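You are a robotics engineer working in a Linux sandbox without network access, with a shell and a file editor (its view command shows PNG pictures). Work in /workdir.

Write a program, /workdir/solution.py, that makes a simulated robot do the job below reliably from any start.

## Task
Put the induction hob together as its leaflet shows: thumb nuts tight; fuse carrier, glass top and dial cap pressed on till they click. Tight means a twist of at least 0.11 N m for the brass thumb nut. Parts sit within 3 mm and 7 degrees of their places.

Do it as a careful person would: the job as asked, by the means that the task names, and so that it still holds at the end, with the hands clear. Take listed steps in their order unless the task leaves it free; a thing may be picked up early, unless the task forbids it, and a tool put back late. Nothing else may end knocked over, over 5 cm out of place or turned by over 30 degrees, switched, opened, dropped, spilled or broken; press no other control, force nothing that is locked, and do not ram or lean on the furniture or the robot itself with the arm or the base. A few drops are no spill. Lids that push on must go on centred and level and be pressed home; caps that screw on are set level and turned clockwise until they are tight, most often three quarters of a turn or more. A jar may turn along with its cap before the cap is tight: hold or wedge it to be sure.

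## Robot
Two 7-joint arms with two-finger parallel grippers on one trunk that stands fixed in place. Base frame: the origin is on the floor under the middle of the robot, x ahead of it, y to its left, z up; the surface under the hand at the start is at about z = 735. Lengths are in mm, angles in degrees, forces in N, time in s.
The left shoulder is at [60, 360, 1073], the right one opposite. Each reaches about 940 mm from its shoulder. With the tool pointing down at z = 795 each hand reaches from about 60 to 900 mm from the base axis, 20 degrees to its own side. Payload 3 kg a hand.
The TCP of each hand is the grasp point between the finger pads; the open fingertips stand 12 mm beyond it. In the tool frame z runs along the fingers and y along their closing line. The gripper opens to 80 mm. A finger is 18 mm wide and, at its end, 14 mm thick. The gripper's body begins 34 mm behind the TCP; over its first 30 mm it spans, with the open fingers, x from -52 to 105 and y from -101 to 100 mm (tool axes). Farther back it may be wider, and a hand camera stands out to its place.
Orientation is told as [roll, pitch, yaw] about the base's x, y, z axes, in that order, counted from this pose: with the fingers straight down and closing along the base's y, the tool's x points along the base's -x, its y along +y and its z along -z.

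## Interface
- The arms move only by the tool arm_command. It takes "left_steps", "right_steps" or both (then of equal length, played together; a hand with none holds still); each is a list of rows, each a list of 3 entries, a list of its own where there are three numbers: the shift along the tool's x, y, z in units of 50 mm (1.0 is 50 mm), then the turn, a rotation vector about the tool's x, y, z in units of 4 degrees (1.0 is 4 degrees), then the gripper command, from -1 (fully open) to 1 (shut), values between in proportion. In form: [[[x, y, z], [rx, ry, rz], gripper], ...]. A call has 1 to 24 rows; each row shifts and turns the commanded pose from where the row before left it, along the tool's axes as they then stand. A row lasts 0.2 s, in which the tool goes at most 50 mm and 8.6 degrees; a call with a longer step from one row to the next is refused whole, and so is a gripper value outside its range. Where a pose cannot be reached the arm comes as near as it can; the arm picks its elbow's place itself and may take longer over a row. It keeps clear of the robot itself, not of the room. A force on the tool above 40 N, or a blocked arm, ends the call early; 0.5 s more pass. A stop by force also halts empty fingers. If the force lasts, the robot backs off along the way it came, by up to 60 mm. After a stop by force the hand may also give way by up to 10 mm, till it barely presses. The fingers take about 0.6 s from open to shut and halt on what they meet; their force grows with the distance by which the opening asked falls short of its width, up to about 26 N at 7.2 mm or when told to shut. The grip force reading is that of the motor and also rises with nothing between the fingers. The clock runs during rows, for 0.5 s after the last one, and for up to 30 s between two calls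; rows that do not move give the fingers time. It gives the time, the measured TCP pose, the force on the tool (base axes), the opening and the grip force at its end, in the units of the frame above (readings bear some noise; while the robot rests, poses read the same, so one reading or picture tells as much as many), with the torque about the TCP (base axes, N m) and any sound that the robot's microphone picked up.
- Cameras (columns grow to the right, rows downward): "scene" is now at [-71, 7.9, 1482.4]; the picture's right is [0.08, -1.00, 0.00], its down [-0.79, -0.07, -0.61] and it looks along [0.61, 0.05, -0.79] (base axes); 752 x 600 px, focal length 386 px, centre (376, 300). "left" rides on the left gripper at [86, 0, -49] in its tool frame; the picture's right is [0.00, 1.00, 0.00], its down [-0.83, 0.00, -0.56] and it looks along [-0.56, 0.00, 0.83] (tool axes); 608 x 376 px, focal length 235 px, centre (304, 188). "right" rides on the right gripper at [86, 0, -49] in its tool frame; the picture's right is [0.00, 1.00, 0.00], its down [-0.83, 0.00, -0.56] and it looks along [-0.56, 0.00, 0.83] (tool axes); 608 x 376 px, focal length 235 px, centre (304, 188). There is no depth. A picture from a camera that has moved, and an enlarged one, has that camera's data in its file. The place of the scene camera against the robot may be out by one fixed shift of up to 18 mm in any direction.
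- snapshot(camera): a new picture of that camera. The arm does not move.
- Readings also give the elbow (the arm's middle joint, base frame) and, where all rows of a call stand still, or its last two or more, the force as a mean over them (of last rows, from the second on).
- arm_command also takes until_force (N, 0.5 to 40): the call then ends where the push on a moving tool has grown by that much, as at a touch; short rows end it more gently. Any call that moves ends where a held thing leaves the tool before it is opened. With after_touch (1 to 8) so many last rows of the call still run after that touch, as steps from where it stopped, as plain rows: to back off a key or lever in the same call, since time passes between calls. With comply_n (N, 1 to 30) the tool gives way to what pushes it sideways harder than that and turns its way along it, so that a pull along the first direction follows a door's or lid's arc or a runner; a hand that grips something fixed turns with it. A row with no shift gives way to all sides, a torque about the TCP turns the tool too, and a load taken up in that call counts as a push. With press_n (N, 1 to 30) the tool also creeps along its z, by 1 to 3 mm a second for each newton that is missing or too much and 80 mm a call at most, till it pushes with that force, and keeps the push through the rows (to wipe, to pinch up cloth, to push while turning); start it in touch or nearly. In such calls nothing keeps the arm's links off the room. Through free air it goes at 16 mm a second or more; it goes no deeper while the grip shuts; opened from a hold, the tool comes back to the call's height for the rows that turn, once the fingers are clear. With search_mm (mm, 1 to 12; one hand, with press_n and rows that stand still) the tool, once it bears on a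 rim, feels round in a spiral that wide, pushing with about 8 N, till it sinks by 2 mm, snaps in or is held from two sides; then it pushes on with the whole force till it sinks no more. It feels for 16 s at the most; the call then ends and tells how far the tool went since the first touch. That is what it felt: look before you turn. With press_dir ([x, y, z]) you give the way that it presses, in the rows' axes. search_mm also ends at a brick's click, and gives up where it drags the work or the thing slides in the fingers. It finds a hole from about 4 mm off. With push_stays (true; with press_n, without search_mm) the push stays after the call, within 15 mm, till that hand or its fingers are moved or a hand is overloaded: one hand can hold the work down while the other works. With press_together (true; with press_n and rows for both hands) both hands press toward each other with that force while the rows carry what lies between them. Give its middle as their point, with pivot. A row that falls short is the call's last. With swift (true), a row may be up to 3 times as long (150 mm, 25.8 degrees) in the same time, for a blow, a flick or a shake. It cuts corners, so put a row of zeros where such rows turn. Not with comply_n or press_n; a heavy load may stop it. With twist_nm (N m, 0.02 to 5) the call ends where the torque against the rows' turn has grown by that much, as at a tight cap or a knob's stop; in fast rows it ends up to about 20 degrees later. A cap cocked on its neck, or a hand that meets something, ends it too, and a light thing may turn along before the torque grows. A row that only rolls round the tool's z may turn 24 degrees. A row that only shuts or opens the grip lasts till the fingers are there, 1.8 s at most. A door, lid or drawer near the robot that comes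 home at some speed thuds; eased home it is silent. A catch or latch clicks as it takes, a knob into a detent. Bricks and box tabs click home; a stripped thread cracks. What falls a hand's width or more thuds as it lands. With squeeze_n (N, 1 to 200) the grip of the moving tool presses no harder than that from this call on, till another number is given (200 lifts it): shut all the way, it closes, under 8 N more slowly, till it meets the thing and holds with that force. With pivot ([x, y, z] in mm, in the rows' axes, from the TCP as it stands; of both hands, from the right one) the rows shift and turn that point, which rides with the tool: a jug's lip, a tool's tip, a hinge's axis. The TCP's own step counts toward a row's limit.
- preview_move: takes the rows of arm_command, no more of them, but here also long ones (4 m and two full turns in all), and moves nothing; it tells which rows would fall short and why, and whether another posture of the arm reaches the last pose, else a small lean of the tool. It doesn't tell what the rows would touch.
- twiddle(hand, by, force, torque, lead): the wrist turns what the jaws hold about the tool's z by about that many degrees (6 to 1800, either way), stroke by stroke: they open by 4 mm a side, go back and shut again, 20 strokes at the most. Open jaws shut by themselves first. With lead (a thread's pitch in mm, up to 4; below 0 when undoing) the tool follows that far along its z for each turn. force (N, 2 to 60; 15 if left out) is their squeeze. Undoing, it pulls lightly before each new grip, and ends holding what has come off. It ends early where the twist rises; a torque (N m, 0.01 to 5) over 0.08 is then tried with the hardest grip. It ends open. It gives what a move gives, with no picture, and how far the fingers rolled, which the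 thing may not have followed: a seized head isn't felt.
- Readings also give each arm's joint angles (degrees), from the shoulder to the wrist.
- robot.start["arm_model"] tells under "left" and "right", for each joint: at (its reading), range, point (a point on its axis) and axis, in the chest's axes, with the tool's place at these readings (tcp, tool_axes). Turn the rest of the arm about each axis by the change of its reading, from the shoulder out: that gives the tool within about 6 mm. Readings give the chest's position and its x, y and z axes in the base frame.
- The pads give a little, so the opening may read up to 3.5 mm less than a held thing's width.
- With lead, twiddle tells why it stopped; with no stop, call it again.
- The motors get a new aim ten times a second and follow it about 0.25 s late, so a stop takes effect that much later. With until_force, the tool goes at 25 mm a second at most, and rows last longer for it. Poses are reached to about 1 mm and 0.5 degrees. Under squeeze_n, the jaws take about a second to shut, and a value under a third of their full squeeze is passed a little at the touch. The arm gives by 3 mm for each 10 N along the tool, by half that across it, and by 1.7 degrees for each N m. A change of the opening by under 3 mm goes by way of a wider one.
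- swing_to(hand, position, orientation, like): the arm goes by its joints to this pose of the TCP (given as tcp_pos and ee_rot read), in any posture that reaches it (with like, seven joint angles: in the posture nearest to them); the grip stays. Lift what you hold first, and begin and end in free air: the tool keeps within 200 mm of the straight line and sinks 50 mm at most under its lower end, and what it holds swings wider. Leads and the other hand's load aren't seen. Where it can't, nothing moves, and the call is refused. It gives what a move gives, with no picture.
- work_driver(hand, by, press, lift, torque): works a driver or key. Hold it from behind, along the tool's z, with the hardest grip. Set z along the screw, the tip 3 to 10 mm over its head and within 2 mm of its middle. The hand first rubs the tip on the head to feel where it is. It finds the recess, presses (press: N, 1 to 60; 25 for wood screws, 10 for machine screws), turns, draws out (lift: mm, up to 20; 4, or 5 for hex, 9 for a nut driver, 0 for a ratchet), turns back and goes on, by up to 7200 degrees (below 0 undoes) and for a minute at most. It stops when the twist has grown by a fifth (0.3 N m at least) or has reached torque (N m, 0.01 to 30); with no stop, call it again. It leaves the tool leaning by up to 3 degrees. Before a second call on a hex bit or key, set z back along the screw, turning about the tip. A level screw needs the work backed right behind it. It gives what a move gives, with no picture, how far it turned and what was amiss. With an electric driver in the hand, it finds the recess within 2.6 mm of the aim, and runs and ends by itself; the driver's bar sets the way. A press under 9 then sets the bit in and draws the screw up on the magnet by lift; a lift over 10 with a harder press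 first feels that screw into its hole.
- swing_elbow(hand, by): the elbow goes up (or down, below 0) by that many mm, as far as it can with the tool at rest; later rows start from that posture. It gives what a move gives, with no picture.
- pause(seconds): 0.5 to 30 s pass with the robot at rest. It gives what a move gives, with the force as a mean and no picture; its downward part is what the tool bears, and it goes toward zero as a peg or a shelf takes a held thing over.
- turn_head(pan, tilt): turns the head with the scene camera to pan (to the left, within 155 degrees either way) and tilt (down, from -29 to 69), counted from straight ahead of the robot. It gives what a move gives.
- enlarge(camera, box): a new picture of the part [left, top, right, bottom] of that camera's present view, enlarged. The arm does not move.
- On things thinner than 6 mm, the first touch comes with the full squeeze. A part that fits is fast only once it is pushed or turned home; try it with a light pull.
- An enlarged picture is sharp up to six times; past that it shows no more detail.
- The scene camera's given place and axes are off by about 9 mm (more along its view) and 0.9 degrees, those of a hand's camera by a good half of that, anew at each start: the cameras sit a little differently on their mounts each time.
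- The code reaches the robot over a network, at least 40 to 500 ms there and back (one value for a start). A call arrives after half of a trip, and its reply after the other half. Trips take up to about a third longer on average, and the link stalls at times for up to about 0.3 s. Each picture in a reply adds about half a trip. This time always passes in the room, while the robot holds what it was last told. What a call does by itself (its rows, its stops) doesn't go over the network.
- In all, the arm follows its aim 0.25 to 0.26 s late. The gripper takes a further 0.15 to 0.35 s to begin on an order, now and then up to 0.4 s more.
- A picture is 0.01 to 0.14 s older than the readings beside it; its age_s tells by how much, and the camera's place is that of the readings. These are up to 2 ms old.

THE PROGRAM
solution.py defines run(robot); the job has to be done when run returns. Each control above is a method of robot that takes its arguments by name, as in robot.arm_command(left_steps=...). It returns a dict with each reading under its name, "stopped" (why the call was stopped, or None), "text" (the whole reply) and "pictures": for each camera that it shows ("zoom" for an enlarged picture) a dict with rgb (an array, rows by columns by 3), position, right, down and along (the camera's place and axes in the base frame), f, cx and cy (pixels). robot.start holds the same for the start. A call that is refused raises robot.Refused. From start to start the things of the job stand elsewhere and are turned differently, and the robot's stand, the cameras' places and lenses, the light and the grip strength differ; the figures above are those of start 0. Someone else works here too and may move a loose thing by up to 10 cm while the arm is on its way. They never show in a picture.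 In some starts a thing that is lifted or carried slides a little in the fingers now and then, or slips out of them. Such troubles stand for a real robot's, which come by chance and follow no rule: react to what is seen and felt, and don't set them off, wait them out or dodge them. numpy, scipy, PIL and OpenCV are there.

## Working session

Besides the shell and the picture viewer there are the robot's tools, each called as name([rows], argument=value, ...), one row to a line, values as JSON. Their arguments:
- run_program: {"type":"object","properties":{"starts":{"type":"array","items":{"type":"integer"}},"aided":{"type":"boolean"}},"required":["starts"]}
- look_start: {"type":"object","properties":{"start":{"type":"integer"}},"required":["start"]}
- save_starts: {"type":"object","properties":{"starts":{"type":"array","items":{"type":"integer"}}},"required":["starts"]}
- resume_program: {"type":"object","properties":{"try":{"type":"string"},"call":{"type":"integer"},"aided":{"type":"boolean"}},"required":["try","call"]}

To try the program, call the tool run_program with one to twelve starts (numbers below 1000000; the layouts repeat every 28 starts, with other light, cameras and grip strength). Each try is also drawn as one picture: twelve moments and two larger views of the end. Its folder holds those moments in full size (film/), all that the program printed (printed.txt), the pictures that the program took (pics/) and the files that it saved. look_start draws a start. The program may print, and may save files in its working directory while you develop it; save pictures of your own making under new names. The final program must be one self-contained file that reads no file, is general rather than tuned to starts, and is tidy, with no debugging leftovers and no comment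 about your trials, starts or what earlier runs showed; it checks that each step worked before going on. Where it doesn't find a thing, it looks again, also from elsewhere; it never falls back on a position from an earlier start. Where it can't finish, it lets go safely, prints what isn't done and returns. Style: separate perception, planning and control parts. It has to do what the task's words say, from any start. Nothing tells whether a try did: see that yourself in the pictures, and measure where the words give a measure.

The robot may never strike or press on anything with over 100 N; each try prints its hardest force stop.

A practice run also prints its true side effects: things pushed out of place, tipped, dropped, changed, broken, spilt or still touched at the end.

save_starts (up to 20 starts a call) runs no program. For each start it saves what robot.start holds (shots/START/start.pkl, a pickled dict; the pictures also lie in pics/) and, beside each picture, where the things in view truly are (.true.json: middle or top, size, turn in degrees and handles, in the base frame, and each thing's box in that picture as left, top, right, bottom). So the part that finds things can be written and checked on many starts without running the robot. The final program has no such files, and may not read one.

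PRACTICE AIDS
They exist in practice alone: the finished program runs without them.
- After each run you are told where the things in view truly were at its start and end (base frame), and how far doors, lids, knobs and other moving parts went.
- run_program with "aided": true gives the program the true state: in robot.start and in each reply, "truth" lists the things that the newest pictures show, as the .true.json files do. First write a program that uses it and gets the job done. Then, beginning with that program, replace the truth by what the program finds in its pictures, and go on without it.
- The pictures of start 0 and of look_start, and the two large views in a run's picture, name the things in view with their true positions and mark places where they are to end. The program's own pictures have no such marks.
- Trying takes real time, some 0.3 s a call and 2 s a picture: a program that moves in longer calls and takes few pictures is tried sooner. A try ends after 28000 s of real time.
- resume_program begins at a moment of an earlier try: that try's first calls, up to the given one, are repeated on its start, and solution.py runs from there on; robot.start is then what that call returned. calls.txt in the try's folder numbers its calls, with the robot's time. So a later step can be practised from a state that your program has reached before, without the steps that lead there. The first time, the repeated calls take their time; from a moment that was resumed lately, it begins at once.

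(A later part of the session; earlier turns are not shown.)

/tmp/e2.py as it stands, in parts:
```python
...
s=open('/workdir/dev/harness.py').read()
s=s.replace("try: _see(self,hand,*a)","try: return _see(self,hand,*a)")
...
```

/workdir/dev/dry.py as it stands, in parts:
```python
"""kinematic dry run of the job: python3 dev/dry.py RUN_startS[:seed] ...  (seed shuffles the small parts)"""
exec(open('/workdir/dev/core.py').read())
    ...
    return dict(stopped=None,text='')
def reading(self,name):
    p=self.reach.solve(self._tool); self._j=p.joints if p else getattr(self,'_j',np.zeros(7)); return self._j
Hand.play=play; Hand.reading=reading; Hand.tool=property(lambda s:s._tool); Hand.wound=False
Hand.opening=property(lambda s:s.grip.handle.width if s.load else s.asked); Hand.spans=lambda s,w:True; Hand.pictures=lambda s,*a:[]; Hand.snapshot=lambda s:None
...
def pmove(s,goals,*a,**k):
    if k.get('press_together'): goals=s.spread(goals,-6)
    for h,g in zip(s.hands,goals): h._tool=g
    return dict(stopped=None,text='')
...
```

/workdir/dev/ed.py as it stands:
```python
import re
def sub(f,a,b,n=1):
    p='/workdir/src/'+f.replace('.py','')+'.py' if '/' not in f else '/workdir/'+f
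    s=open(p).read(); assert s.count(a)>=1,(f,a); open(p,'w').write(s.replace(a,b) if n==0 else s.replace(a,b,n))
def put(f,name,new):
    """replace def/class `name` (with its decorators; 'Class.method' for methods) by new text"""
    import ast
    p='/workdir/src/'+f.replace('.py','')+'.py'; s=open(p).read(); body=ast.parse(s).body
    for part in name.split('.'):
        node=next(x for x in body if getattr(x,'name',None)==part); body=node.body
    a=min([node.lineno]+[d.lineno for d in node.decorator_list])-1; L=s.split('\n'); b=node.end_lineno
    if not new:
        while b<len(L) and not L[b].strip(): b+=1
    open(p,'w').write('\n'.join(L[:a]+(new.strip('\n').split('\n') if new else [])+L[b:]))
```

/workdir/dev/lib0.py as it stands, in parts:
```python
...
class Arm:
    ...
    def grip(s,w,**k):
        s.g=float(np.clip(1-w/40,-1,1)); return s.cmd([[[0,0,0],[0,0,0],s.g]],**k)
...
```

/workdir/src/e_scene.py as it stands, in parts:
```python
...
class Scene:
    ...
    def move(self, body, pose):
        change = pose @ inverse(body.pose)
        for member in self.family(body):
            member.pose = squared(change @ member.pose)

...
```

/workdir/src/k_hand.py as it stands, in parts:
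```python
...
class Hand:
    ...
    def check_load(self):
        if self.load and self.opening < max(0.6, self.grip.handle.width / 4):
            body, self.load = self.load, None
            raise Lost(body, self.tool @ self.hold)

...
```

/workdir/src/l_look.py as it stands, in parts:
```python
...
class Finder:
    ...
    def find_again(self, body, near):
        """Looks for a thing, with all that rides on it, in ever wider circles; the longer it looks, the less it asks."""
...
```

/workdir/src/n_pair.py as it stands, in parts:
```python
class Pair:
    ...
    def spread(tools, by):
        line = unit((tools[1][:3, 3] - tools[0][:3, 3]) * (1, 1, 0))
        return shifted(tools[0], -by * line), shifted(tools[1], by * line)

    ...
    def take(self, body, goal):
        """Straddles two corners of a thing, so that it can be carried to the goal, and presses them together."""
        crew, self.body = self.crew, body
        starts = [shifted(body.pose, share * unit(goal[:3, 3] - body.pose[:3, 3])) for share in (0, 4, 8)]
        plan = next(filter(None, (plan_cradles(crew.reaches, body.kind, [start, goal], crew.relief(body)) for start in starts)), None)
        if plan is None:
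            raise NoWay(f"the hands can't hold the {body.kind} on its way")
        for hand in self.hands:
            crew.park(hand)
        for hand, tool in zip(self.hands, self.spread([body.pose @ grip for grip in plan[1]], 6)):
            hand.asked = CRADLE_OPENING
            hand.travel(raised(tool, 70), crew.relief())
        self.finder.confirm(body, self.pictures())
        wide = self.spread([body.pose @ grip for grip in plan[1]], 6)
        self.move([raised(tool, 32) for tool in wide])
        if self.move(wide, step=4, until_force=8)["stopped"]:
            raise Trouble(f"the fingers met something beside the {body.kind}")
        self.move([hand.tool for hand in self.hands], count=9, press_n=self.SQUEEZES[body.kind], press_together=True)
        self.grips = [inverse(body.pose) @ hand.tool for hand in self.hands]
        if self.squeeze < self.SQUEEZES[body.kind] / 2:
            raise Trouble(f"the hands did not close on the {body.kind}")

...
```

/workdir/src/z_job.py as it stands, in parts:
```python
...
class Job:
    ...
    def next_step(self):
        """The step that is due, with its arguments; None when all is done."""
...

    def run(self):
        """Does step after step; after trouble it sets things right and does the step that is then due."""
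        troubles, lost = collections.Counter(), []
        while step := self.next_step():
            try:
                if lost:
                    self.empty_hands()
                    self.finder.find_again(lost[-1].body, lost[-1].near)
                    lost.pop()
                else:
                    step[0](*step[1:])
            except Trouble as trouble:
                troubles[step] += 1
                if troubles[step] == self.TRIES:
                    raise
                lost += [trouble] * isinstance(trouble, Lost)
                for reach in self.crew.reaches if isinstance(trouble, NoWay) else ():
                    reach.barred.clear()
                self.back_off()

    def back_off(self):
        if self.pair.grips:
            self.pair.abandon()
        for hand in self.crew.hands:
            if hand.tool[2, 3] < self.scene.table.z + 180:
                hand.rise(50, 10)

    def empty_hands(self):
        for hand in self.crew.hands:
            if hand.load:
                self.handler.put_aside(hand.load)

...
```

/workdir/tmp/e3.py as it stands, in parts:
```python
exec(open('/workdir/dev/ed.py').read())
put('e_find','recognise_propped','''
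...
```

View /workdir/tmp/o.png

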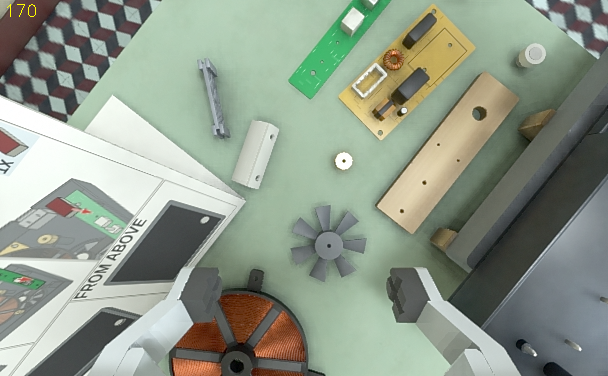

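```bash
cd /workdir && python3 - <<'E'
exec(open('/workdir/dev/ed.py').read())
sub('k_hand','''        if self.load and self.opening < max(0.6, self.grip.handle.width / 4):''','''        if self.load and (self.opening < max(0.6, self.grip.handle.width / 4) or self.reading("grasp_force") < 2):''')
put('z_job','Job.run','''
    def run(self):
        """Does step after step; after trouble it backs off, sets things right and does the step that is then due."""
        troubles, lost, troubled = collections.Counter(), [], False
        while step := self.next_step():
            try:
                if troubled:
                    self.back_off()
                    troubled = False
                elif lost:
                    self.empty_hands()
                    self.finder.find_again(lost[-1].body, lost[-1].near)
                    lost.pop()
                else:
                    step[0](*step[1:])
            except Trouble as trouble:
                troubles[step], troubled = troubles[step] + 1, True
                if troubles[step] == self.TRIES:
                    raise
                lost += [trouble] * isinstance(trouble, Lost)
                for reach in self.crew.reaches if isinstance(trouble, NoWay) else ():
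                    reach.barred.clear()
''')
sub('dev/dry.py',"def reading(self,name):\n","def reading(self,name):\n    if name=='grasp_force': return 30\n")
E
sed -n '/^\[80[0-9] /,/^\[85[0-9] /p' runs/029_start85/log.txt | cut -c1-220 | head -50; sed -n '/^\[83[0-9] /,/^\[88[0-9] /p' runs/029_start86/log.txt | cut -c1-200 | head -50;  sed -n '/^\[5[78][0-9] /,/^\[63[0-9] /p' runs/029_start86/log.txt | cut -c1-260 | head -50
```

```text
[801 1628s]   . arm_c ('until_force', 4) r z 855.8 F [0.0, -1.7, -0.3] w 19.1 
[802 1630s]   . arm_c ('until_force', 5) r z 854.0 F [-0.4, -0.3, 0.7] w 19.1 TOUCH
[802 1630s] lower -> True 0.4 of 5.8 xy [-0.4 -0. ]
[807 1634s]   fit key board 0.90 d 0.2 -0.9 0.0 -0.0 0.0 -0.4
[807 1634s]   fit display 0.98/0.97/0.81 d -0.2 -0.1 0.1 0.3 -0.1 0.5
[807 1634s] error -> display 0.3 mm 0.6 deg vs truth [-0.1 -1.2  0.4] yaw -0.1 tilt 0
[807 1634s] STATE 14disp
[807 1634s] mount -> None
[807 1634s] take PAIR base 500.5 -24.2 793.9 -0.0 -0.0 -179.5 to 446.7 -387.4 735.0 0.0 0.0 -90.0
[813 1667s]   fit base 0.85 d 0.6 -0.8 -0.2 0.1 0.0 0.1
[813 1667s]   fit base 0.85 d -0.0 0.1 -0.0 0.0 0.0 -0.1
[814 1670s]   . arm_c l z 860.8 F [-1.1, -0.6, -1.3] w 49.8 r z 862.3 F [0.2, -1.3, 0.2] w 50.2 
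[815 1673s]   . arm_c ('until_force', 8) l z 829.0 F [-0.1, -0.4, 1.1] w 49.8 r z 828.7 F [0.1, 0.0, 0.6] w 50.2 
[816 1674s]   . arm_c ('press_n', 28.0) ('press_together', True) l z 830.0 F [1.0, 1.5, -0.2] w 50.0 r z 827.0 F [-2.4, -2.4, -0.1] w 50.2 stopped in row 4 (right hand): the force on the tool passed its limit at 40 N (th
[816 1674s] TROUBLE the hands did not close on the base @ run:2928 lower_base:3076 lay:2856 take:2792
[817 1675s]   . arm_c l z 829.6 F [-1.0, 0.3, 0.4] w 49.9 r z 827.8 F [0.7, 1.1, 0.1] w 49.9  stops so far: 1, the hardest at 40 N
[818 1677s]   . arm_c l z 854.4 F [-0.7, 0.5, -0.8] w 49.9 r z 852.1 F [0.3, 0.4, -0.2] w 49.9  stops so far: 1, the hardest at 40 N
[819 1678s]   . arm_c l z 899.6 F [0.8, 1.1, -0.8] w 49.9 r z 897.5 F [0.3, 0.5, -0.2] w 49.9  stops so far: 1, the hardest at 40 N
[820 1680s]   . arm_c l z 948.3 F [0.5, 0.3, 0.8] w 49.9  stops so far: 1, the hardest at 40 N
[821 1681s]   . arm_c r z 946.7 F [-0.2, -0.4, 0.3] w 49.9  stops so far: 1, the hardest at 40 N
[821 1681s] take PAIR base 499.9 -23.5 794.0 0.0 0.0 -179.5 to 446.7 -387.4 735.0 0.0 0.0 -90.0
[822 1698s]   . arm_c l z 1334.0 F [0.2, -0.3, 0.1] w 80.1  stops so far: 1, the hardest at 40 N
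[823 1702s]   . arm_c r z 1336.9 F [0.6, 0.1, 0.3] w 80.2  stops so far: 1, the hardest at 40 N
[824 1706s]   . arm_c l z 904.3 F [-0.1, 0.9, 0.0] w 50.0  stops so far: 1, the hardest at 40 N
[825 1707s]   . arm_c l z 898.5 F [0.2, -0.8, -0.8] w 50.0  stops so far: 1, the hardest at 40 N
[826 1712s]   . arm_c r z 902.0 F [0.0, 0.2, 0.3] w 50.1  stops so far: 1, the hardest at 40 N
[828 1712s]   fit base 0.84 d 0.0 -1.0 -0.2 0.1 -0.0 0.1
[828 1712s]   fit base 0.85 d 0.1 -0.0 -0.0 0.0 0.0 0.0
[829 1714s]   . arm_c l z 860.3 F [0.6, 0.3, 0.5] w 50.0 r z 861.1 F [-1.0, -0.2, 1.3] w 50.1  stops so far: 1, the hardest at 40 N
[830 1716s]   . arm_c ('until_force', 8) l z 830.8 F [0.8, 0.4, -0.4] w 50.0 r z 830.1 F [-0.6, 0.3, -0.6] w 50.1  stops so far: 1, the hardest at 40 N
[831 1718s]   . arm_c ('press_n', 28.0) ('press_together', True) l z 831.2 F [0.9, -0.6, -0.4] w 50.4 r z 828.5 F [-1.6, -2.0, 2.2] w 50.3 stopped in row 3 (right hand): the force on the tool passed its limit at 40 N (th
[831 1718s] TROUBLE the hands did not close on the base @ run:2928 lower_base:3076 lay:2856 take:2792
[832 1719s]   . arm_c l z 830.8 F [0.0, 0.4, 0.2] w 49.9 r z 828.6 F [-0.6, 0.1, 0.9] w 50.1  stops so far: 2, the hardest at 40 N
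[833 1720s]   . arm_c l z 854.6 F [-0.7, 0.7, 0.1] w 49.9 r z 853.3 F [-0.3, 0.7, 0.5] w 50.1  stops so far: 2, the hardest at 40 N
[834 1722s]   . arm_c l z 900.3 F [-0.1, 0.4, -0.3] w 49.9 r z 900.0 F [0.2, -0.2, 0.2] w 50.1  stops so far: 2, the hardest at 40 N
[835 1723s]   . arm_c l z 950.6 F [-0.1, 0.5, 0.0] w 49.9  stops so far: 2, the hardest at 40 N
[836 1725s]   . arm_c r z 948.9 F [-0.1, -0.7, 0.0] w 50.1  stops so far: 2, the hardest at 40 N
[836 1725s] take PAIR base 499.8 -22.5 794.0 0.0 0.0 -179.3 to 446.7 -387.4 735.0 0.0 0.0 -90.0
[837 1743s]   . arm_c l z 1336.0 F [-0.1, 0.7, -0.4] w 80.2  stops so far: 2, the hardest at 40 N
[838 1747s]   . arm_c r z 1334.5 F [-0.7, 0.0, 0.1] w 79.9  stops so far: 2, the hardest at 40 N
[839 1752s]   . arm_c l z 898.6 F [0.1, 0.9, 0.0] w 49.8  stops so far: 2, the hardest at 40 N
[840 1756s]   . arm_c r z 901.8 F [-0.4, 1.3, -0.1] w 49.9  stops so far: 2, the hardest at 40 N
[841 1757s]   . arm_c r z 899.8 F [0.7, -0.4, 0.2] w 49.9  stops so far: 2, the hardest at 40 N
[843 1757s]   fit base 0.85 d -0.3 -1.1 -0.4 0.1 0.0 -0.1
[843 1757s]   fit base 0.84 d 0.2 0.0 -0.0 0.0 0.0 0.1
[844 1760s]   . arm_c l z 862.5 F [-0.6, 0.5, 0.7] w 49.8 r z 862.6 F [-0.4, 0.7, -0.2] w 49.9  stops so far: 2, the hardest at 40 N
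[845 1762s]   . arm_c ('until_force', 8) l z 829.0 F [-0.4, 0.0, -0.3] w 49.8 r z 828.9 F [0.6, 0.1, -0.5] w 49.9  stops so far: 2, the hardest at 40 N
[846 1764s]   . arm_c ('press_n', 28.0) ('press_together', True) l z 829.5 F [19.8, 13.5, -1.8] w 51.8 r z 827.4 F [-25.0, -18.6, 7.4] w 51.9  stops so far: 2, the hardest at 40 N
[847 1766s]   . arm_c l z 837.6 F [22.5, 11.8, -6.4] w 51.8 r z 833.2 F [-22.5, -12.8, -5.2] w 51.9  stops so far: 2, the hardest at 40 N
[849 1766s]   fit base 0.78 d -2.3 -3.5 -3.0 -0.8 0.5 0.3
[830 1685s]   . arm_c l z 842.9 F [-15.0, 15.8, -4.6] w 51.7 r z 841.5 F [15.8, -15.7, -1.7] w 51.3 
[831 1686s]   . arm_c l z 847.5 F [-14.6, 16.8, -4.0] w 52.0 r z 840.3 F [13.6, -16.2, -2.1] w 51.4 
[832 1688s]   . arm_c l z 845.8 F [-13.7, 17.6, -4.6] w 52.0 r z 839.7 F [13.8, -16.8, -1.5] w 51.6 
[833 1689s]   . arm_c l z 848.9 F [-11.4, 18.0, -4.0] w 52.2 r z 840.4 F [11.0, -17.9, -2.7] w 51.5 
[834 1690s]   . arm_c l z 845.4 F [-12.3, 20.7, -3.9] w 52.2 r z 841.5 F [12.6, -19.6, -2.3] w 51.5 
[835 1692s]   . arm_c l z 816.2 F [-11.3, 20.8, -4.0] w 52.2 r z 810.3 F [10.6, -19.4, -2.9] w 52.1 
[837 1692s]   fit glass 0.79 d 0.3 -0.4 -1.0 -2.6 1.5 0.1
[837 1692s]   fit base 0.83 d -0.4 0.1 -0.0 -0.0 0.0 0.0
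[838 1694s]   . arm_c l z 808.7 F [-13.0, 23.2, -4.5] w 52.2 r z 807.0 F [13.8, -21.6, -2.2] w 52.1 
[840 1694s]   fit glass 0.77 d -0.1 0.6 -0.3 -0.1 0.4 -0.3
[840 1694s]   fit base 0.91 d 0.2 0.0 -0.0 0.0 0.0 0.0
[841 1696s]   . arm_c l z 808.5 F [-12.7, 21.0, -4.6] w 52.2 r z 804.9 F [11.9, -20.5, -2.3] w 52.1 
[842 1698s]   . arm_c l z 807.6 F [-13.7, 21.5, -3.8] w 52.2 r z 803.1 F [13.1, -21.4, -3.0] w 52.1 
[843 1699s]   . arm_c l z 805.1 F [-13.6, 21.4, -3.3] w 52.2 r z 801.8 F [12.5, -20.4, -3.5] w 52.1 
[844 1700s]   . arm_c l z 802.1 F [-13.9, 22.0, -3.8] w 52.1 r z 801.7 F [13.1, -22.3, -2.1] w 52.1  right hand out of reach, approached as far as the arm can: row 1 (row 1: the arm is stretched; shor
[844 1700s] TROUBLE the hands were stopped with the glass @ run:2928 close:3082 put_on:2876 lower:2830 carry:2806
[845 1701s]   . arm_c l z 804.9 F [-6.6, 11.0, -3.9] w 52.1 r z 800.4 F [7.1, -10.6, -3.2] w 51.5  right hand out of reach, approached as far as the arm can: row 2 (row 2: the arm is stretched; short 
[846 1703s]   . arm_c l z 807.5 F [-0.8, -0.3, 0.1] w 49.3 r z 797.9 F [1.5, -1.6, -2.7] w 50.5 stopped in row 2 (left hand): the held thing left the tool; the commanded pose is now the measured one r
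[847 1704s]   . arm_c l z 807.8 F [0.2, 0.3, 0.1] w 49.0 r z 799.1 F [0.0, -0.7, -0.3] w 50.0 
[848 1706s]   . arm_c l z 832.2 F [0.0, -0.8, 0.8] w 49.0 r z 824.0 F [-0.9, -0.1, -0.3] w 50.0 
[849 1707s]   . arm_c l z 878.3 F [-0.1, 0.7, 0.2] w 49.0 r z 870.9 F [0.6, 0.7, 0.4] w 50.0 
[851 1707s]   fit glass 0.56 d 3.4 -0.8 -4.8 1.1 0.3 -0.3
[851 1707s] press glass 29
[855 1720s]   . arm_c ('until_force', 4) r z 819.0 F [0.2, 0.3, -0.5] w 0.0 TOUCH
[856 1722s]   . arm_c ('press_n', 29) ('press_dir', [0.0, 0.0, 1.0]) r z 818.8 F [-16.4, -2.4, 30.1] w 0.0 
[858 1725s] TROUBLE the glass does not click @ _run_code:88 <module>:74 run:3220 run:2928 close:3090
[859 1726s] take PAIR glass 797.0 -286.7 779.1 1.1 0.3 152.0 to 799.6 -289.0 772.4 -0.0 -0.0 152.4
[865 1743s]   fit glass 0.87 d 1.2 -0.0 -3.7 -1.1 1.0 0.7
[866 1745s]   . arm_c l z 825.9 F [-0.1, 0.5, -0.2] w 50.2 r z 824.1 F [-0.3, 0.2, -0.1] w 49.7 
[867 1748s]   . arm_c ('until_force', 8) l z 794.3 F [0.8, 0.3, -0.4] w 50.2 r z 793.9 F [0.0, 0.1, -0.1] w 49.7 
[868 1751s]   . arm_c ('press_n', 22.0) ('press_together', True) l z 793.8 F [-10.7, 18.6, 5.2] w 51.4 r z 795.2 F [12.0, -18.8, 0.3] w 51.3 
[869 1752s]   . arm_c l z 797.6 F [-9.3, 15.7, -4.2] w 51.5 r z 804.2 F [10.1, -17.2, -1.3] w 51.7 
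[871 1752s]   fit glass 0.53 d 0.6 4.8 -1.2 0.6 0.2 0.6
[872 1754s]   . arm_c l z 820.0 F [-10.6, 16.0, -4.8] w 51.6 r z 825.6 F [10.0, -17.4, -2.8] w 51.7 
[873 1756s]   . arm_c l z 842.2 F [-9.9, 16.9, -4.3] w 51.6 r z 849.7 F [9.7, -17.4, -2.0] w 51.7 
[874 1756s]   . arm_c l z 847.2 F [-11.2, 18.6, -4.0] w 51.7 r z 843.6 F [11.4, -19.1, -2.4] w 51.7 
[875 1758s]   . arm_c l z 814.5 F [-11.6, 18.4, -4.1] w 51.7 r z 813.0 F [10.2, -17.7, -3.3] w 51.6 
[877 1758s]   fit glass 0.56 d 0.5 -0.5 0.8 -0.1 0.2 0.3
[877 1758s]   fit base 0.74 d 0.6 -0.3 -0.0 0.0 -0.0 -0.2
[878 1761s]   . arm_c l z 809.1 F [-11.2, 20.1, -1.8] w 52.2 r z 804.9 F [10.4, -18.1, -1.2] w 51.9 
[880 1761s]   fit glass 0.57 d -0.3 0.0 0.4 -0.0 -0.4 0.0
[570 977s]   . arm_c ('until_force', 6) r z 750.5 F [0.5, -0.3, 0.8] w 29.9 
[574 980s]   held nut 0.93 d -0.6 0.3 0.4 0.0 -0.1 -0.0 w 17.0
[578 986s]   held nut 0.97 d -0.5 -0.0 0.2 -0.0 -0.1 -0.0 w 17.0
[583 990s]   held nut 0.94 d 0.4 0.1 -0.2 -0.1 0.1 -0.0 w 17.0
[587 996s]   . arm_c ('until_force', 4) r z 856.3 F [0.2, 0.6, 0.8] w 17.0 
[588 997s]   . arm_c ('until_force', 6) r z 852.0 F [0.8, -0.9, 0.3] w 17.0 TOUCH
[588 997s] lower -> True 3.5 of 10 xy [-0.4  0.7]
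[589 1057s]   . twidd ('by', 900) ('force', 30) ('torque', 0.14300000000000002) ('lead', 0.25) r z 851.4 F [0.1, 0.6, -0.1] w 27.9  fingers rolled: 900.0 strokes: 7 T 0.01
[591 1111s]   . twidd ('by', 900) ('force', 30) ('torque', 0.14300000000000002) ('lead', 0.25) r z 846.9 F [0.1, 0.5, 0.2] w 0.0 the grip shut on nothing fingers rolled: 670.0 strokes: 5 T -0.01
[595 1118s]   . arm_c ('twist_nm', 0.12100000000000001) r z 850.1 F [-0.8, -0.5, 0.8] w 0.1  T 0.01
[596 1120s] resists -> False z 850.2
[598 1122s] TROUBLE the nut does not come tight @ <module>:74 run:3220 run:2928 mount:3041 tighten:2689
[602 1126s]   fit base 0.38/0.19/..5../0.70 d 11.8 7.5 -0.2 -0.1 -0.0 -3.4
[604 1132s]   . arm_c ('until_force', 6) r z 851.1 F [0.6, -0.1, -0.1] w 26.1 
[606 1181s]   . twidd ('by', 900) ('force', 30) ('torque', 0.14300000000000002) ('lead', 0.25) r z 850.2 F [0.4, 0.6, 0.4] w 27.6 the twist at the wrist rose to the torque asked for fingers rolled: 610.0 strokes: 6 T -0.01
[610 1186s]   . arm_c ('twist_nm', 0.12100000000000001) r z 850.3 F [0.3, 0.9, -0.5] w 17.0 stopped in row 3 (right hand): the torque grew by the amount asked; the commanded pose is now the measured one T -0.07
[611 1188s] resists -> True z 850.3
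[615 1191s]   fit base 0.83 d 0.7 0.5 -0.0 -0.0 0.0 -0.2
[615 1191s]   fit nut 0.97/0.97/0.63 d -0.3 0.0 0.2 0.3 -0.3 -0.0
[615 1191s] error -> nut 0.4 mm 0.4 deg vs truth [-0.2  0.6 -0. ] yaw 0.3 tilt 1
[615 1191s] STATE 11nut
[615 1191s] mount -> None
[619 1198s]   fit nut 0.98 d 0.3 -0.0 -0.1 0.0 -0.0 -0.0
[619 1198s]   fit nut 0.98 d 0.1 0.0 -0.0 0.0 -0.0 -0.0
[619 1198s] grasp nut right lean 0 skew 0 handle 18 open 30 vs truth [-0.3 -0.4  0.1] yaw 0.0 tilt 0
[622 1202s]   . arm_c ('until_force', 6) r z 749.5 F [0.9, -1.0, 0.5] w 30.1 
[623 1203s]   . arm_c ('until_force', 6) r z 749.6 F [-0.9, 0.0, 0.6] w 30.1 
[627 1206s]   held nut 0.94 d -0.5 0.3 0.4 -0.0 -0.0 0.0 w 17.2
[632 1214s]   held nut 0.92 d 0.2 0.0 -0.2 -0.0 -0.2 0.0 w 17.2
```

```bash
cd /workdir && python3 - <<'E'
exec(open('/workdir/dev/ed.py').read())
sub('n_pair','''        self.move([hand.tool for hand in self.hands], count=9, press_n=self.SQUEEZES[body.kind], press_together=True)
''','''        for share in (0.4, 1.0):
            self.move([hand.tool for hand in self.hands], count=7, press_n=share * self.SQUEEZES[body.kind], press_together=True)
''')
sub('dev/dry.py',"goals=s.spread(goals,-6)","goals=s.spread(goals,-3)")
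E
cat dev/harness.py | cut -c1-330; sed -n 76,120p src/c_models.py; sed -n 95,177p src/b_shapes.py
```

```text
import json, time, traceback
NAMES={'hob base':'base','hob fan rotor':'rotor','hob fan bracket':'bracket','air guide':'guide','hob main board':'main board','hob heat sink':'sink','mains inlet':'inlet','vent grille':'grille','hob coil':'coil','green key board':'key board','display module':'display','red fuse carrier':'fuse','brass thumb nut':'nut','hob glass
def lines(o): return [l[:230] for l in o['text'].split('\n') if not l.startswith(('left_','right_','clock','chest','head','left joints','right joints','stopped','picture')) and l.strip()]
def show(pose): return ' '.join(f'{v:.1f}' for v in np.r_[pose[:3,3],Rotation.from_matrix(pose[:3,:3]).as_euler('xyz',degrees=True)])
class DEV: seen={}; rec=None; n=0; truth=[]; clock=0; log=None; t0=time.process_time(); trials=[]; crew=None; job=None
def log(*a):
    DEV.log=DEV.log or open('log.txt','w'); print(f'[{DEV.n} {DEV.clock:.0f}s]',*a,file=DEV.log,flush=True)
def record(name,k,o):
    DEV.rec=DEV.rec or open('replies.jsonl','w')
    r={a:b for a,b in o.items() if a not in('pictures','truth')}; r['pictures']={c:{a:b for a,b in p.items() if a!='rgb'} for c,p in o.get('pictures',{}).items()}; r['n']=DEV.n
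    print(json.dumps([name,k,r],default=lambda v:np.asarray(v).tolist()),file=DEV.rec,flush=True)
_recognise=recognise
def recognise(wanted,*a,**k):
    r=_recognise(wanted,*a,**k); log('  recognise',wanted[0] if len(wanted)==1 else '',len(a[0]),'views:',', '.join(f'{b.kind} {m:.2f} @{b.centre[0]:.0f},{b.centre[1]:.0f}' for b,m in r.items())); return r
_call=Link.call
def _logged(self,name,**k):
    DEV.n+=1
    if DEV.clock>3000: raise RuntimeError('TIME CAP')
    try: o=_call(self,name,**k)
    except Trouble as t: log('  refused',t); raise
    DEV.clock=o.get('clock',DEV.clock)
    if o.get('truth'):
        DEV.truth=o['truth']
        for t in o['truth']: DEV.seen[(t['name'],tuple(t['centre']))]=t
    record(name,k,o)
    if name not in('snapshot','enlarge'):
        opts={a:b for a,b in k.items() if 'steps' not in a and a not in('like','orientation','position','hand')}; L=[l for l in lines(o) if 'ran' not in l[:5]]
        sides=[s for s in('left','right') if s+'_steps' in k or k.get('hand')==s]; st=o['stopped'] or ''
        if 'changed by as much' in st: st='TOUCH'
        if opts or L or st or name!='arm_command' or len(sides)>1: log('  .',name[:5],*opts.items(),*[f"{s[0]} z {o[s+'_tcp_pos'][2]} F {o[s+'_force']} w {o[s+'_gripper_width']}" for s in sides],st[:230],*L,*([f"T {o[sides[0]+'_wrist_torque'][2]}"] if name=='twiddle' or 'twist_nm' in k else []))
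    return o
Link.call=_logged
def overlay(pic,body,others):
    im=((pic.rgb[...,::-1]/255.)**.7*255).astype('uint8'); m=EdgeMatch(body,pic,others,1.0)
    if len(m.pixels):
        for q,o in zip(m.pixels,m.misses(.7)[1]>.14): cv2.circle(im,(int(q[0]*16),int(q[1]*16)),10,(255,255,0) if o else (255,0,255),-1,cv2.LINE_AA,4)
    return im
_trial=Scene.trial
def _logtrial(self,body,pose,pictures,*a,**k):
    r=_trial(self,body,pose,pictures,*a,**k); DEV.trials.append((r,pictures)); return r
Scene.trial=_logtrial
def _fitlog(tag,scene,body,pose,extra):
    if not DEV.trials: return
    pictures=DEV.trials[0][1]; ims=[overlay(p,Body(body.kind,pose),[b for b in scene.bodies if b is not body]) for p in pictures[-2:]]
    cv2.imwrite(f'f{DEV.n:04d}_{body.kind[:5].replace(" ","")}.jpg',np.hstack([cv2.resize(i,(608,376)) for i in ims]),[1,80])
    T=[r[0] for r,_ in DEV.trials]; log('  '+tag,body.kind,'/'.join(f'{v:.2f}' for v in T) if len(T)<5 else f'{T[0]:.2f}/{T[1]:.2f}/..{len(T)}../{max(T):.2f}',extra); DEV.trials=[]
_refit=Scene.refit
def _logrefit(self,body,pictures,*a,**k):
    before=body.pose; DEV.trials=[]; ok=_refit(self,body,pictures,*a,**k); pose=body.pose if ok else max(DEV.trials,key=lambda t:t[0][0])[0][1]
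    _fitlog('fit' if ok else 'FIT-FAIL',self,body,pose,'d '+show(inverse(before)@pose)); return ok
Scene.refit=_logrefit
_see=Handler.see_load
def _logsee(self,hand,*a):
    before=hand.hold; DEV.trials=[]; body=hand.load
    try: return _see(self,hand,*a)
    finally: _fitlog('held',self.scene,body,body.pose,'d '+show(pose_of((hand.hold-before)[:3,3],hand.hold[:3,:3]@before[:3,:3].T))+f' w {hand.opening}')
Handler.see_load=_logsee
def traced(cls,name,before=None,after=None):
    f=getattr(cls,name); static=isinstance(cls.__dict__[name],staticmethod)
    def g(*a,**k):
        if before: log(name,before(*a))
        r=f(*a,**k)
        if after: log(name,'->',after(r,*a))
        return r
    setattr(cls,name,staticmethod(g) if static else g)
traced(Handler,'grasp',lambda s,h,b,g,o:f'{b.kind} {h.side} lean {g.lean} skew {g.skew} handle {g.handle.width} open {o:.0f} {truth_vs(b)}')
traced(Handler,'set_down',lambda s,h,g:f'{h.load.kind} {show(g)}')
traced(Handler,'lower',None,lambda r,s,h,seat,goal:f'{r} {h.height_over(goal):.1f} of {seat.entry} xy {np.round((h.tool@h.hold-goal)[:2,3],1)}')
traced(Handler,'resists',None,lambda r,h,g:f'{r} z {h.tool[2,3]:.1f}')
traced(Handler,'set_upright',lambda s,b:f'{b.kind} {show(b.pose)}')
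traced(Pair,'take',lambda s,b,g:f'PAIR {b.kind} {show(b.pose)} to {show(g)}')
traced(Handler,'error',None,lambda r,s,b,seat,*h:f'{b.kind} {r[0]:.1f} mm {r[1]:.1f} deg {truth_vs(b)}')
traced(Handler,'press',lambda s,b,f,*a:f'{b.kind} {f}')
traced(Finder,'find_again',lambda s,b,n:f'{b.kind} {n.round()}',lambda r,s,b,n:f'{show(b.pose)} {truth_vs(b)}')
_init=Trouble.__init__
def _loginit(self,*a):
    _init(self,*a); log('TROUBLE',*a,'@',' '.join(f'{f.name}:{f.lineno}' for f in traceback.extract_stack()[-7:-1] if f.name not in('g','__init__')))
Trouble.__init__=_loginit
def truth_vs(body):
    T=[t for t in DEV.truth if NAMES.get(t['name'])==body.kind]
    if not T: return ''
    t=min(T,key=lambda t:np.linalg.norm(np.subtract(t['centre'],body.centre))); return f"vs truth {np.round(body.centre-t['centre'],1)} yaw {wrap(yaw_of(body.pose)-t['yaw'],SYMMETRY.get(body.kind,360) or 1):.1f} tilt {t['tilt']}"
def save_state(crew,name,job=None):
    sc=crew.scene; json.dump(dict(n=DEV.n,table=[sc.table.pose.tolist(),sc.table.half.tolist()],bodies=[(b.kind,b.pose.tolist(),sc.bodies.index(sc.parents[b]) if b in sc.parents else None) for b in sc.bodies],truth=list(DEV.seen.values()),
      parts=[(LEAFLET.index(s),sc.bodies.index(b)) for s,b in job.parts.items()] if job else [],start={k:crew.link.robot.start[k] for k in('arm_model','chest position')},
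      hands=[(h.mount.offset.tolist(),np.median(h.biases,axis=0).tolist(),h.asked,h.mount.table) for h in crew.hands]),open(f's_{name}.json','w'),default=lambda v:np.asarray(v).tolist()); log('STATE',name)
def load_state(robot,path):
    d=json.load(open(path)); crew=Crew.__new__(Crew); robot.start.update(d['start']) if 'arm_model' not in robot.start else None
    crew.link=Link(robot); crew.hands=[Hand(crew.link,s) for s in('left','right')]; crew.reaches=[h.reach for h in crew.hands]; crew._relief=None,None
    crew.scene=sc=Scene(Table(*map(np.array,d['table']))); sc.bodies=[Body(k,np.array(p)) for k,p,_ in d['bodies']]
    sc.parents={b:sc.bodies[r[2]] for b,r in zip(sc.bodies,d['bodies']) if r[2] is not None}; crew.surveyed=True; DEV.n=d['n']
    for h,(m,b,a,t) in zip(crew.hands,d['hands']): h.mount.offset,h.biases,h.asked,h.mount.table=np.array(m),[np.array(b)]*30,a,None if t is None else np.array(t,np.float32)
    job=Job(crew); job.parts={LEAFLET[s]:sc.bodies[b] for s,b in d['parts']}; return crew,job

traced(Job,'shift_glass',lambda s,x:f'{x}')
traced(Job,'clear_away',lambda s,b:f'{b.kind} {apply(inverse(s.rest.pose),b.centre).round()}')
traced(Job,'clear_round_glass',None,lambda r,s:(save_state(s.crew,'clear',s),s.scene.missing())[1])
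traced(Job,'raise_base',None,lambda r,s:save_state(s.crew,'base',s))
traced(Job,'lower_base',None,lambda r,s:save_state(s.crew,'stand',s))
traced(Job,'close',None,lambda r,s,seat:save_state(s.crew,'glass',s))
traced(Job,'mount',None,lambda r,s,seat:save_state(s.crew,f'{LEAFLET.index(seat):02d}{seat.kind[:4]}',s))

def coil_solids():
    solids = [rod(0, 0, 78, 0, 8, "dark", 0.5), disc(0, 0, 74.8, 8, "copper"),
              rod(0, 0, 17, 8, 17, "dark"), disc(0, 0, 7.5, 17)]
    for angle in EARS:
        solids += [box(76, 101, -8, 8, 0, 4, "dark", frame=flat_pose(0, 0, 0, angle)),
                   disc(*92 * heading(angle)[:2], 2.4, 4)]
    return solids + [box(17, 75, -6.3, 6.3, 8, 8.3, "dark", 0, flat_pose(0, 0, 0, 60 * k)) for k in range(6)]


def sensor_solids():
    return [rod(0, 0, 11, 9, 16.4, "white"), rod(0, 0, 7, 2.6, 9, "white"), rod(0, 0, 5.8, 0, 2.6, "white"),
            disc(0, 0, 6.9, 17, "metal")]


def nut_solids():
    return [rod(0, 0, 9, 0, 12, "brass"), disc(0, 0, 2.3, 12)]


def key_board_solids():
    return [box(-17, 17, -85, 85, 0, 2, "green", 0), box(-8, 8, -18, 2, 2, 13, "white", 0.8),
            box(-8, 8, -50, -34, 2, 13, "metal"), rod(0, -42, 3, 13, 34.5, "metal", 1.5),
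            disc(0, 60, 3, 2), disc(0, -72, 3, 2), disc(0, 44, 1.7, 2), disc(0, 16, 1.7, 2)]


def display_solids():
    return [box(-9.8, 9.8, -18.8, 18.8, 5.8, 18, "white", 0.3), patch(-9.5, 9.5, -18.5, 18.5, 18, "red"),
            rod(0, -14, 1.2, 0, 5.8, "metal"), rod(0, 14, 1.2, 0, 5.8, "metal")]


def glass_solids():
    return [box(-156.2, 156.2, -118.1, 118.1, 0, 31, "grey", 0.5), patch(-143, 143, -105, 105, 31, "glass"),
            disc(121, -42, 4.7, 31), patch(110, 132, 10.5, 48.7, 31, "red"), disc(-28, 0, 82.6, 31, "glass")]


def cap_solids():
    return [rod(0, 0, 16.2, 0, 14.6, "metal", 0.3), rod(0, 0, 14.5, 14.6, 16.2, "metal")]


def rack_solids():
    return [box(-95, 95, -25, 25, 0, 10, "wood", 0.6), disc(54.5, 0, 7.5, 10), disc(-1, -14, 1.8, 10), disc(-1, 14, 1.8, 10)]


def rest_solids():
    return [box(x - 10, x + 10, -122, 122, 0, 28, "wood") for x in (-80, 80)] + [box(-70, 70, -14, 14, 0, 9, "wood")]
    return rod(x, y, radius, z, z, tone)


def patch(x0, x1, y0, y1, z, tone):
    return box(x0, x1, y0, y1, z, z, tone, 0.0)


class Shape:
    """The solids of a thing, with sample points on their visible edges and faces."""

    def __init__(self, solids, step):
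        self.solids, self.step = solids, step
        self.bulk = [s for s in solids if not s.flat]
        parts = [self._true_edges(index, solid) for index, solid in enumerate(solids)]
        self.edge, self.first, self.second, self.bevel, self.weight, self.owner = map(np.concatenate, zip(*parts))
        parts = [self._true_skin(solid) for solid in solids]
        self.skin, self.normal, self.tone = map(np.concatenate, zip(*parts))
        self.cloud = np.vstack([self.edge, self.skin])
        self.corners = np.vstack([solid.corners for solid in solids])
        ends = np.cumsum([0] + [len(solid.corners) for solid in solids])
        self.parts = [slice(*pair) for pair in zip(ends, ends[1:])]
        self.hull = self.corners[ConvexHull(self.corners).vertices]
        self.tones = sorted({solid.tone for solid in solids} - {"hole"})
        self.low, self.high = self.cloud.min(0), self.cloud.max(0)
        self.centre = (self.low + self.high) / 2
        self.radius = float(np.linalg.norm(self.cloud - self.centre, axis=1).max())

    def gap(self, points):
        return np.min([solid.gap(points) for solid in self.bulk], axis=0)

    def hides(self, points, eye):
        return np.any([solid.hides(points, eye) for solid in self.bulk], axis=0)

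    def _true_edges(self, index, solid):
        """Drops the edges that lie inside the thing or between faces that look alike."""
        points, first, second = solid.edges(self.step)
        if solid.flat:
            keep = self.gap(points + 0.3 * first) > 0
            weight = np.full(len(points), 0.6 if solid.tone == "hole" else 1.0)
            bevel = np.full(len(points), -1.0)
        else:
            a, b, both = (self.gap(points + 0.1 * way) < 0
                          for way in (first - second, second - first, first + second))
            convex, hollow = ~(a | b | both), both & (a ^ b)
            keep, weight = convex | hollow, np.where(convex, 1.0, 0.6)
            bevel = np.where(convex, solid.bevel, -1.0)
        return tuple(v[keep] for v in (points, first, second, bevel, weight, np.full(len(points), index)))

    def _true_skin(self, solid):
        points, normals = solid.skin(2.2 * self.step)
        keep = self.gap(points + 0.2 * normals) > 0
        for other in self.solids:
            if other.flat and other is not solid:
                keep &= other.gap(points) > 0.3
        return points[keep], normals[keep], np.full(keep.sum(), solid.tone, dtype="U8")

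    def outline(self, eye):
        """The edges as seen from the eye: points, tangents, weights and the solid of each."""
        sight = unit(eye - self.edge)
        facing_a, facing_b = (sight * self.first).sum(1), (sight * self.second).sum(1)
        tangent = np.cross(self.first, self.second)
        rim = (facing_a > 0) != (facing_b > 0)
        middle = self.first + self.second
        across = unit(np.cross(tangent, sight))
        across *= np.sign((across * middle).sum(1, keepdims=True))
        inset = np.where(rim[:, None], across, unit(middle)) - middle
        points = self.edge + np.maximum(self.bevel, 0)[:, None] * inset
        weight = self.weight * np.where(rim | (self.bevel < 0), 1.0, 0.4)
        seen = (facing_a > 0.05) | ((facing_b > 0.05) & (self.bevel >= 0)) | (self.bevel < 0)
        rows = [(self.edge[seen], points[seen], tangent[seen], weight[seen], self.owner[seen])]
        for index, solid in enumerate(self.solids):
            away = (eye - solid.pose[:3, 3])[:2]
            if solid.round and not solid.flat and np.linalg.norm(away) > 1.5 * solid.half[0]:
                spread = np.degrees(np.arccos(solid.half[0] / np.linalg.norm(away)))
                flank = np.array([solid.pose[:3, 3] + heading(bearing(away) + side * spread) * solid.half[0] + z * UP
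                                  for side in (1, -1) for z in spaced(-solid.half[2], solid.half[2], self.step)])
                share = min(1.0, 2 * np.linalg.norm(away) / np.linalg.norm(eye - solid.pose[:3, 3]))
                rows.append((flank, flank, np.tile(UP, (len(flank), 1)), np.full(len(flank), share),
                             np.full(len(flank), index)))
        corner, *rest = map(np.concatenate, zip(*rows))
        seen = ~self.hides(corner, eye)
        return tuple(v[seen] for v in rest)
```

```bash
cd /workdir; ls; wc -l src/*.py; cat build.sh; ls runs | tail -12
```

```text
__pycache__
bak
build.sh
dev
dry.sh
lg.sh
pics
res.sh
runs
shots
solution.py
src
start0
tmp
v.sh
   118 src/a_geometry.py
   177 src/b_shapes.py
   179 src/c_models.py
   150 src/c_parts.py
   242 src/d_vision.py
   382 src/e_find.py
   116 src/e_scene.py
   109 src/f_reach.py
   151 src/g_relief.py
   351 src/h_plan.py
   213 src/k_hand.py
   226 src/l_look.py
   317 src/m_handle.py
   148 src/n_pair.py
   234 src/z_job.py
  3113 total
#!/bin/sh
# usage: build.sh [extra files appended after the modules]
cd /workdir; cat src/*.py "$@" > solution.py; python3 -m py_compile solution.py && wc -l solution.py
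028_start71
028_start73
029_start106
029_start108
029_start111
029_start85
029_start86
029_start88
029_start93
029_start95
029_start96
029_start97
```

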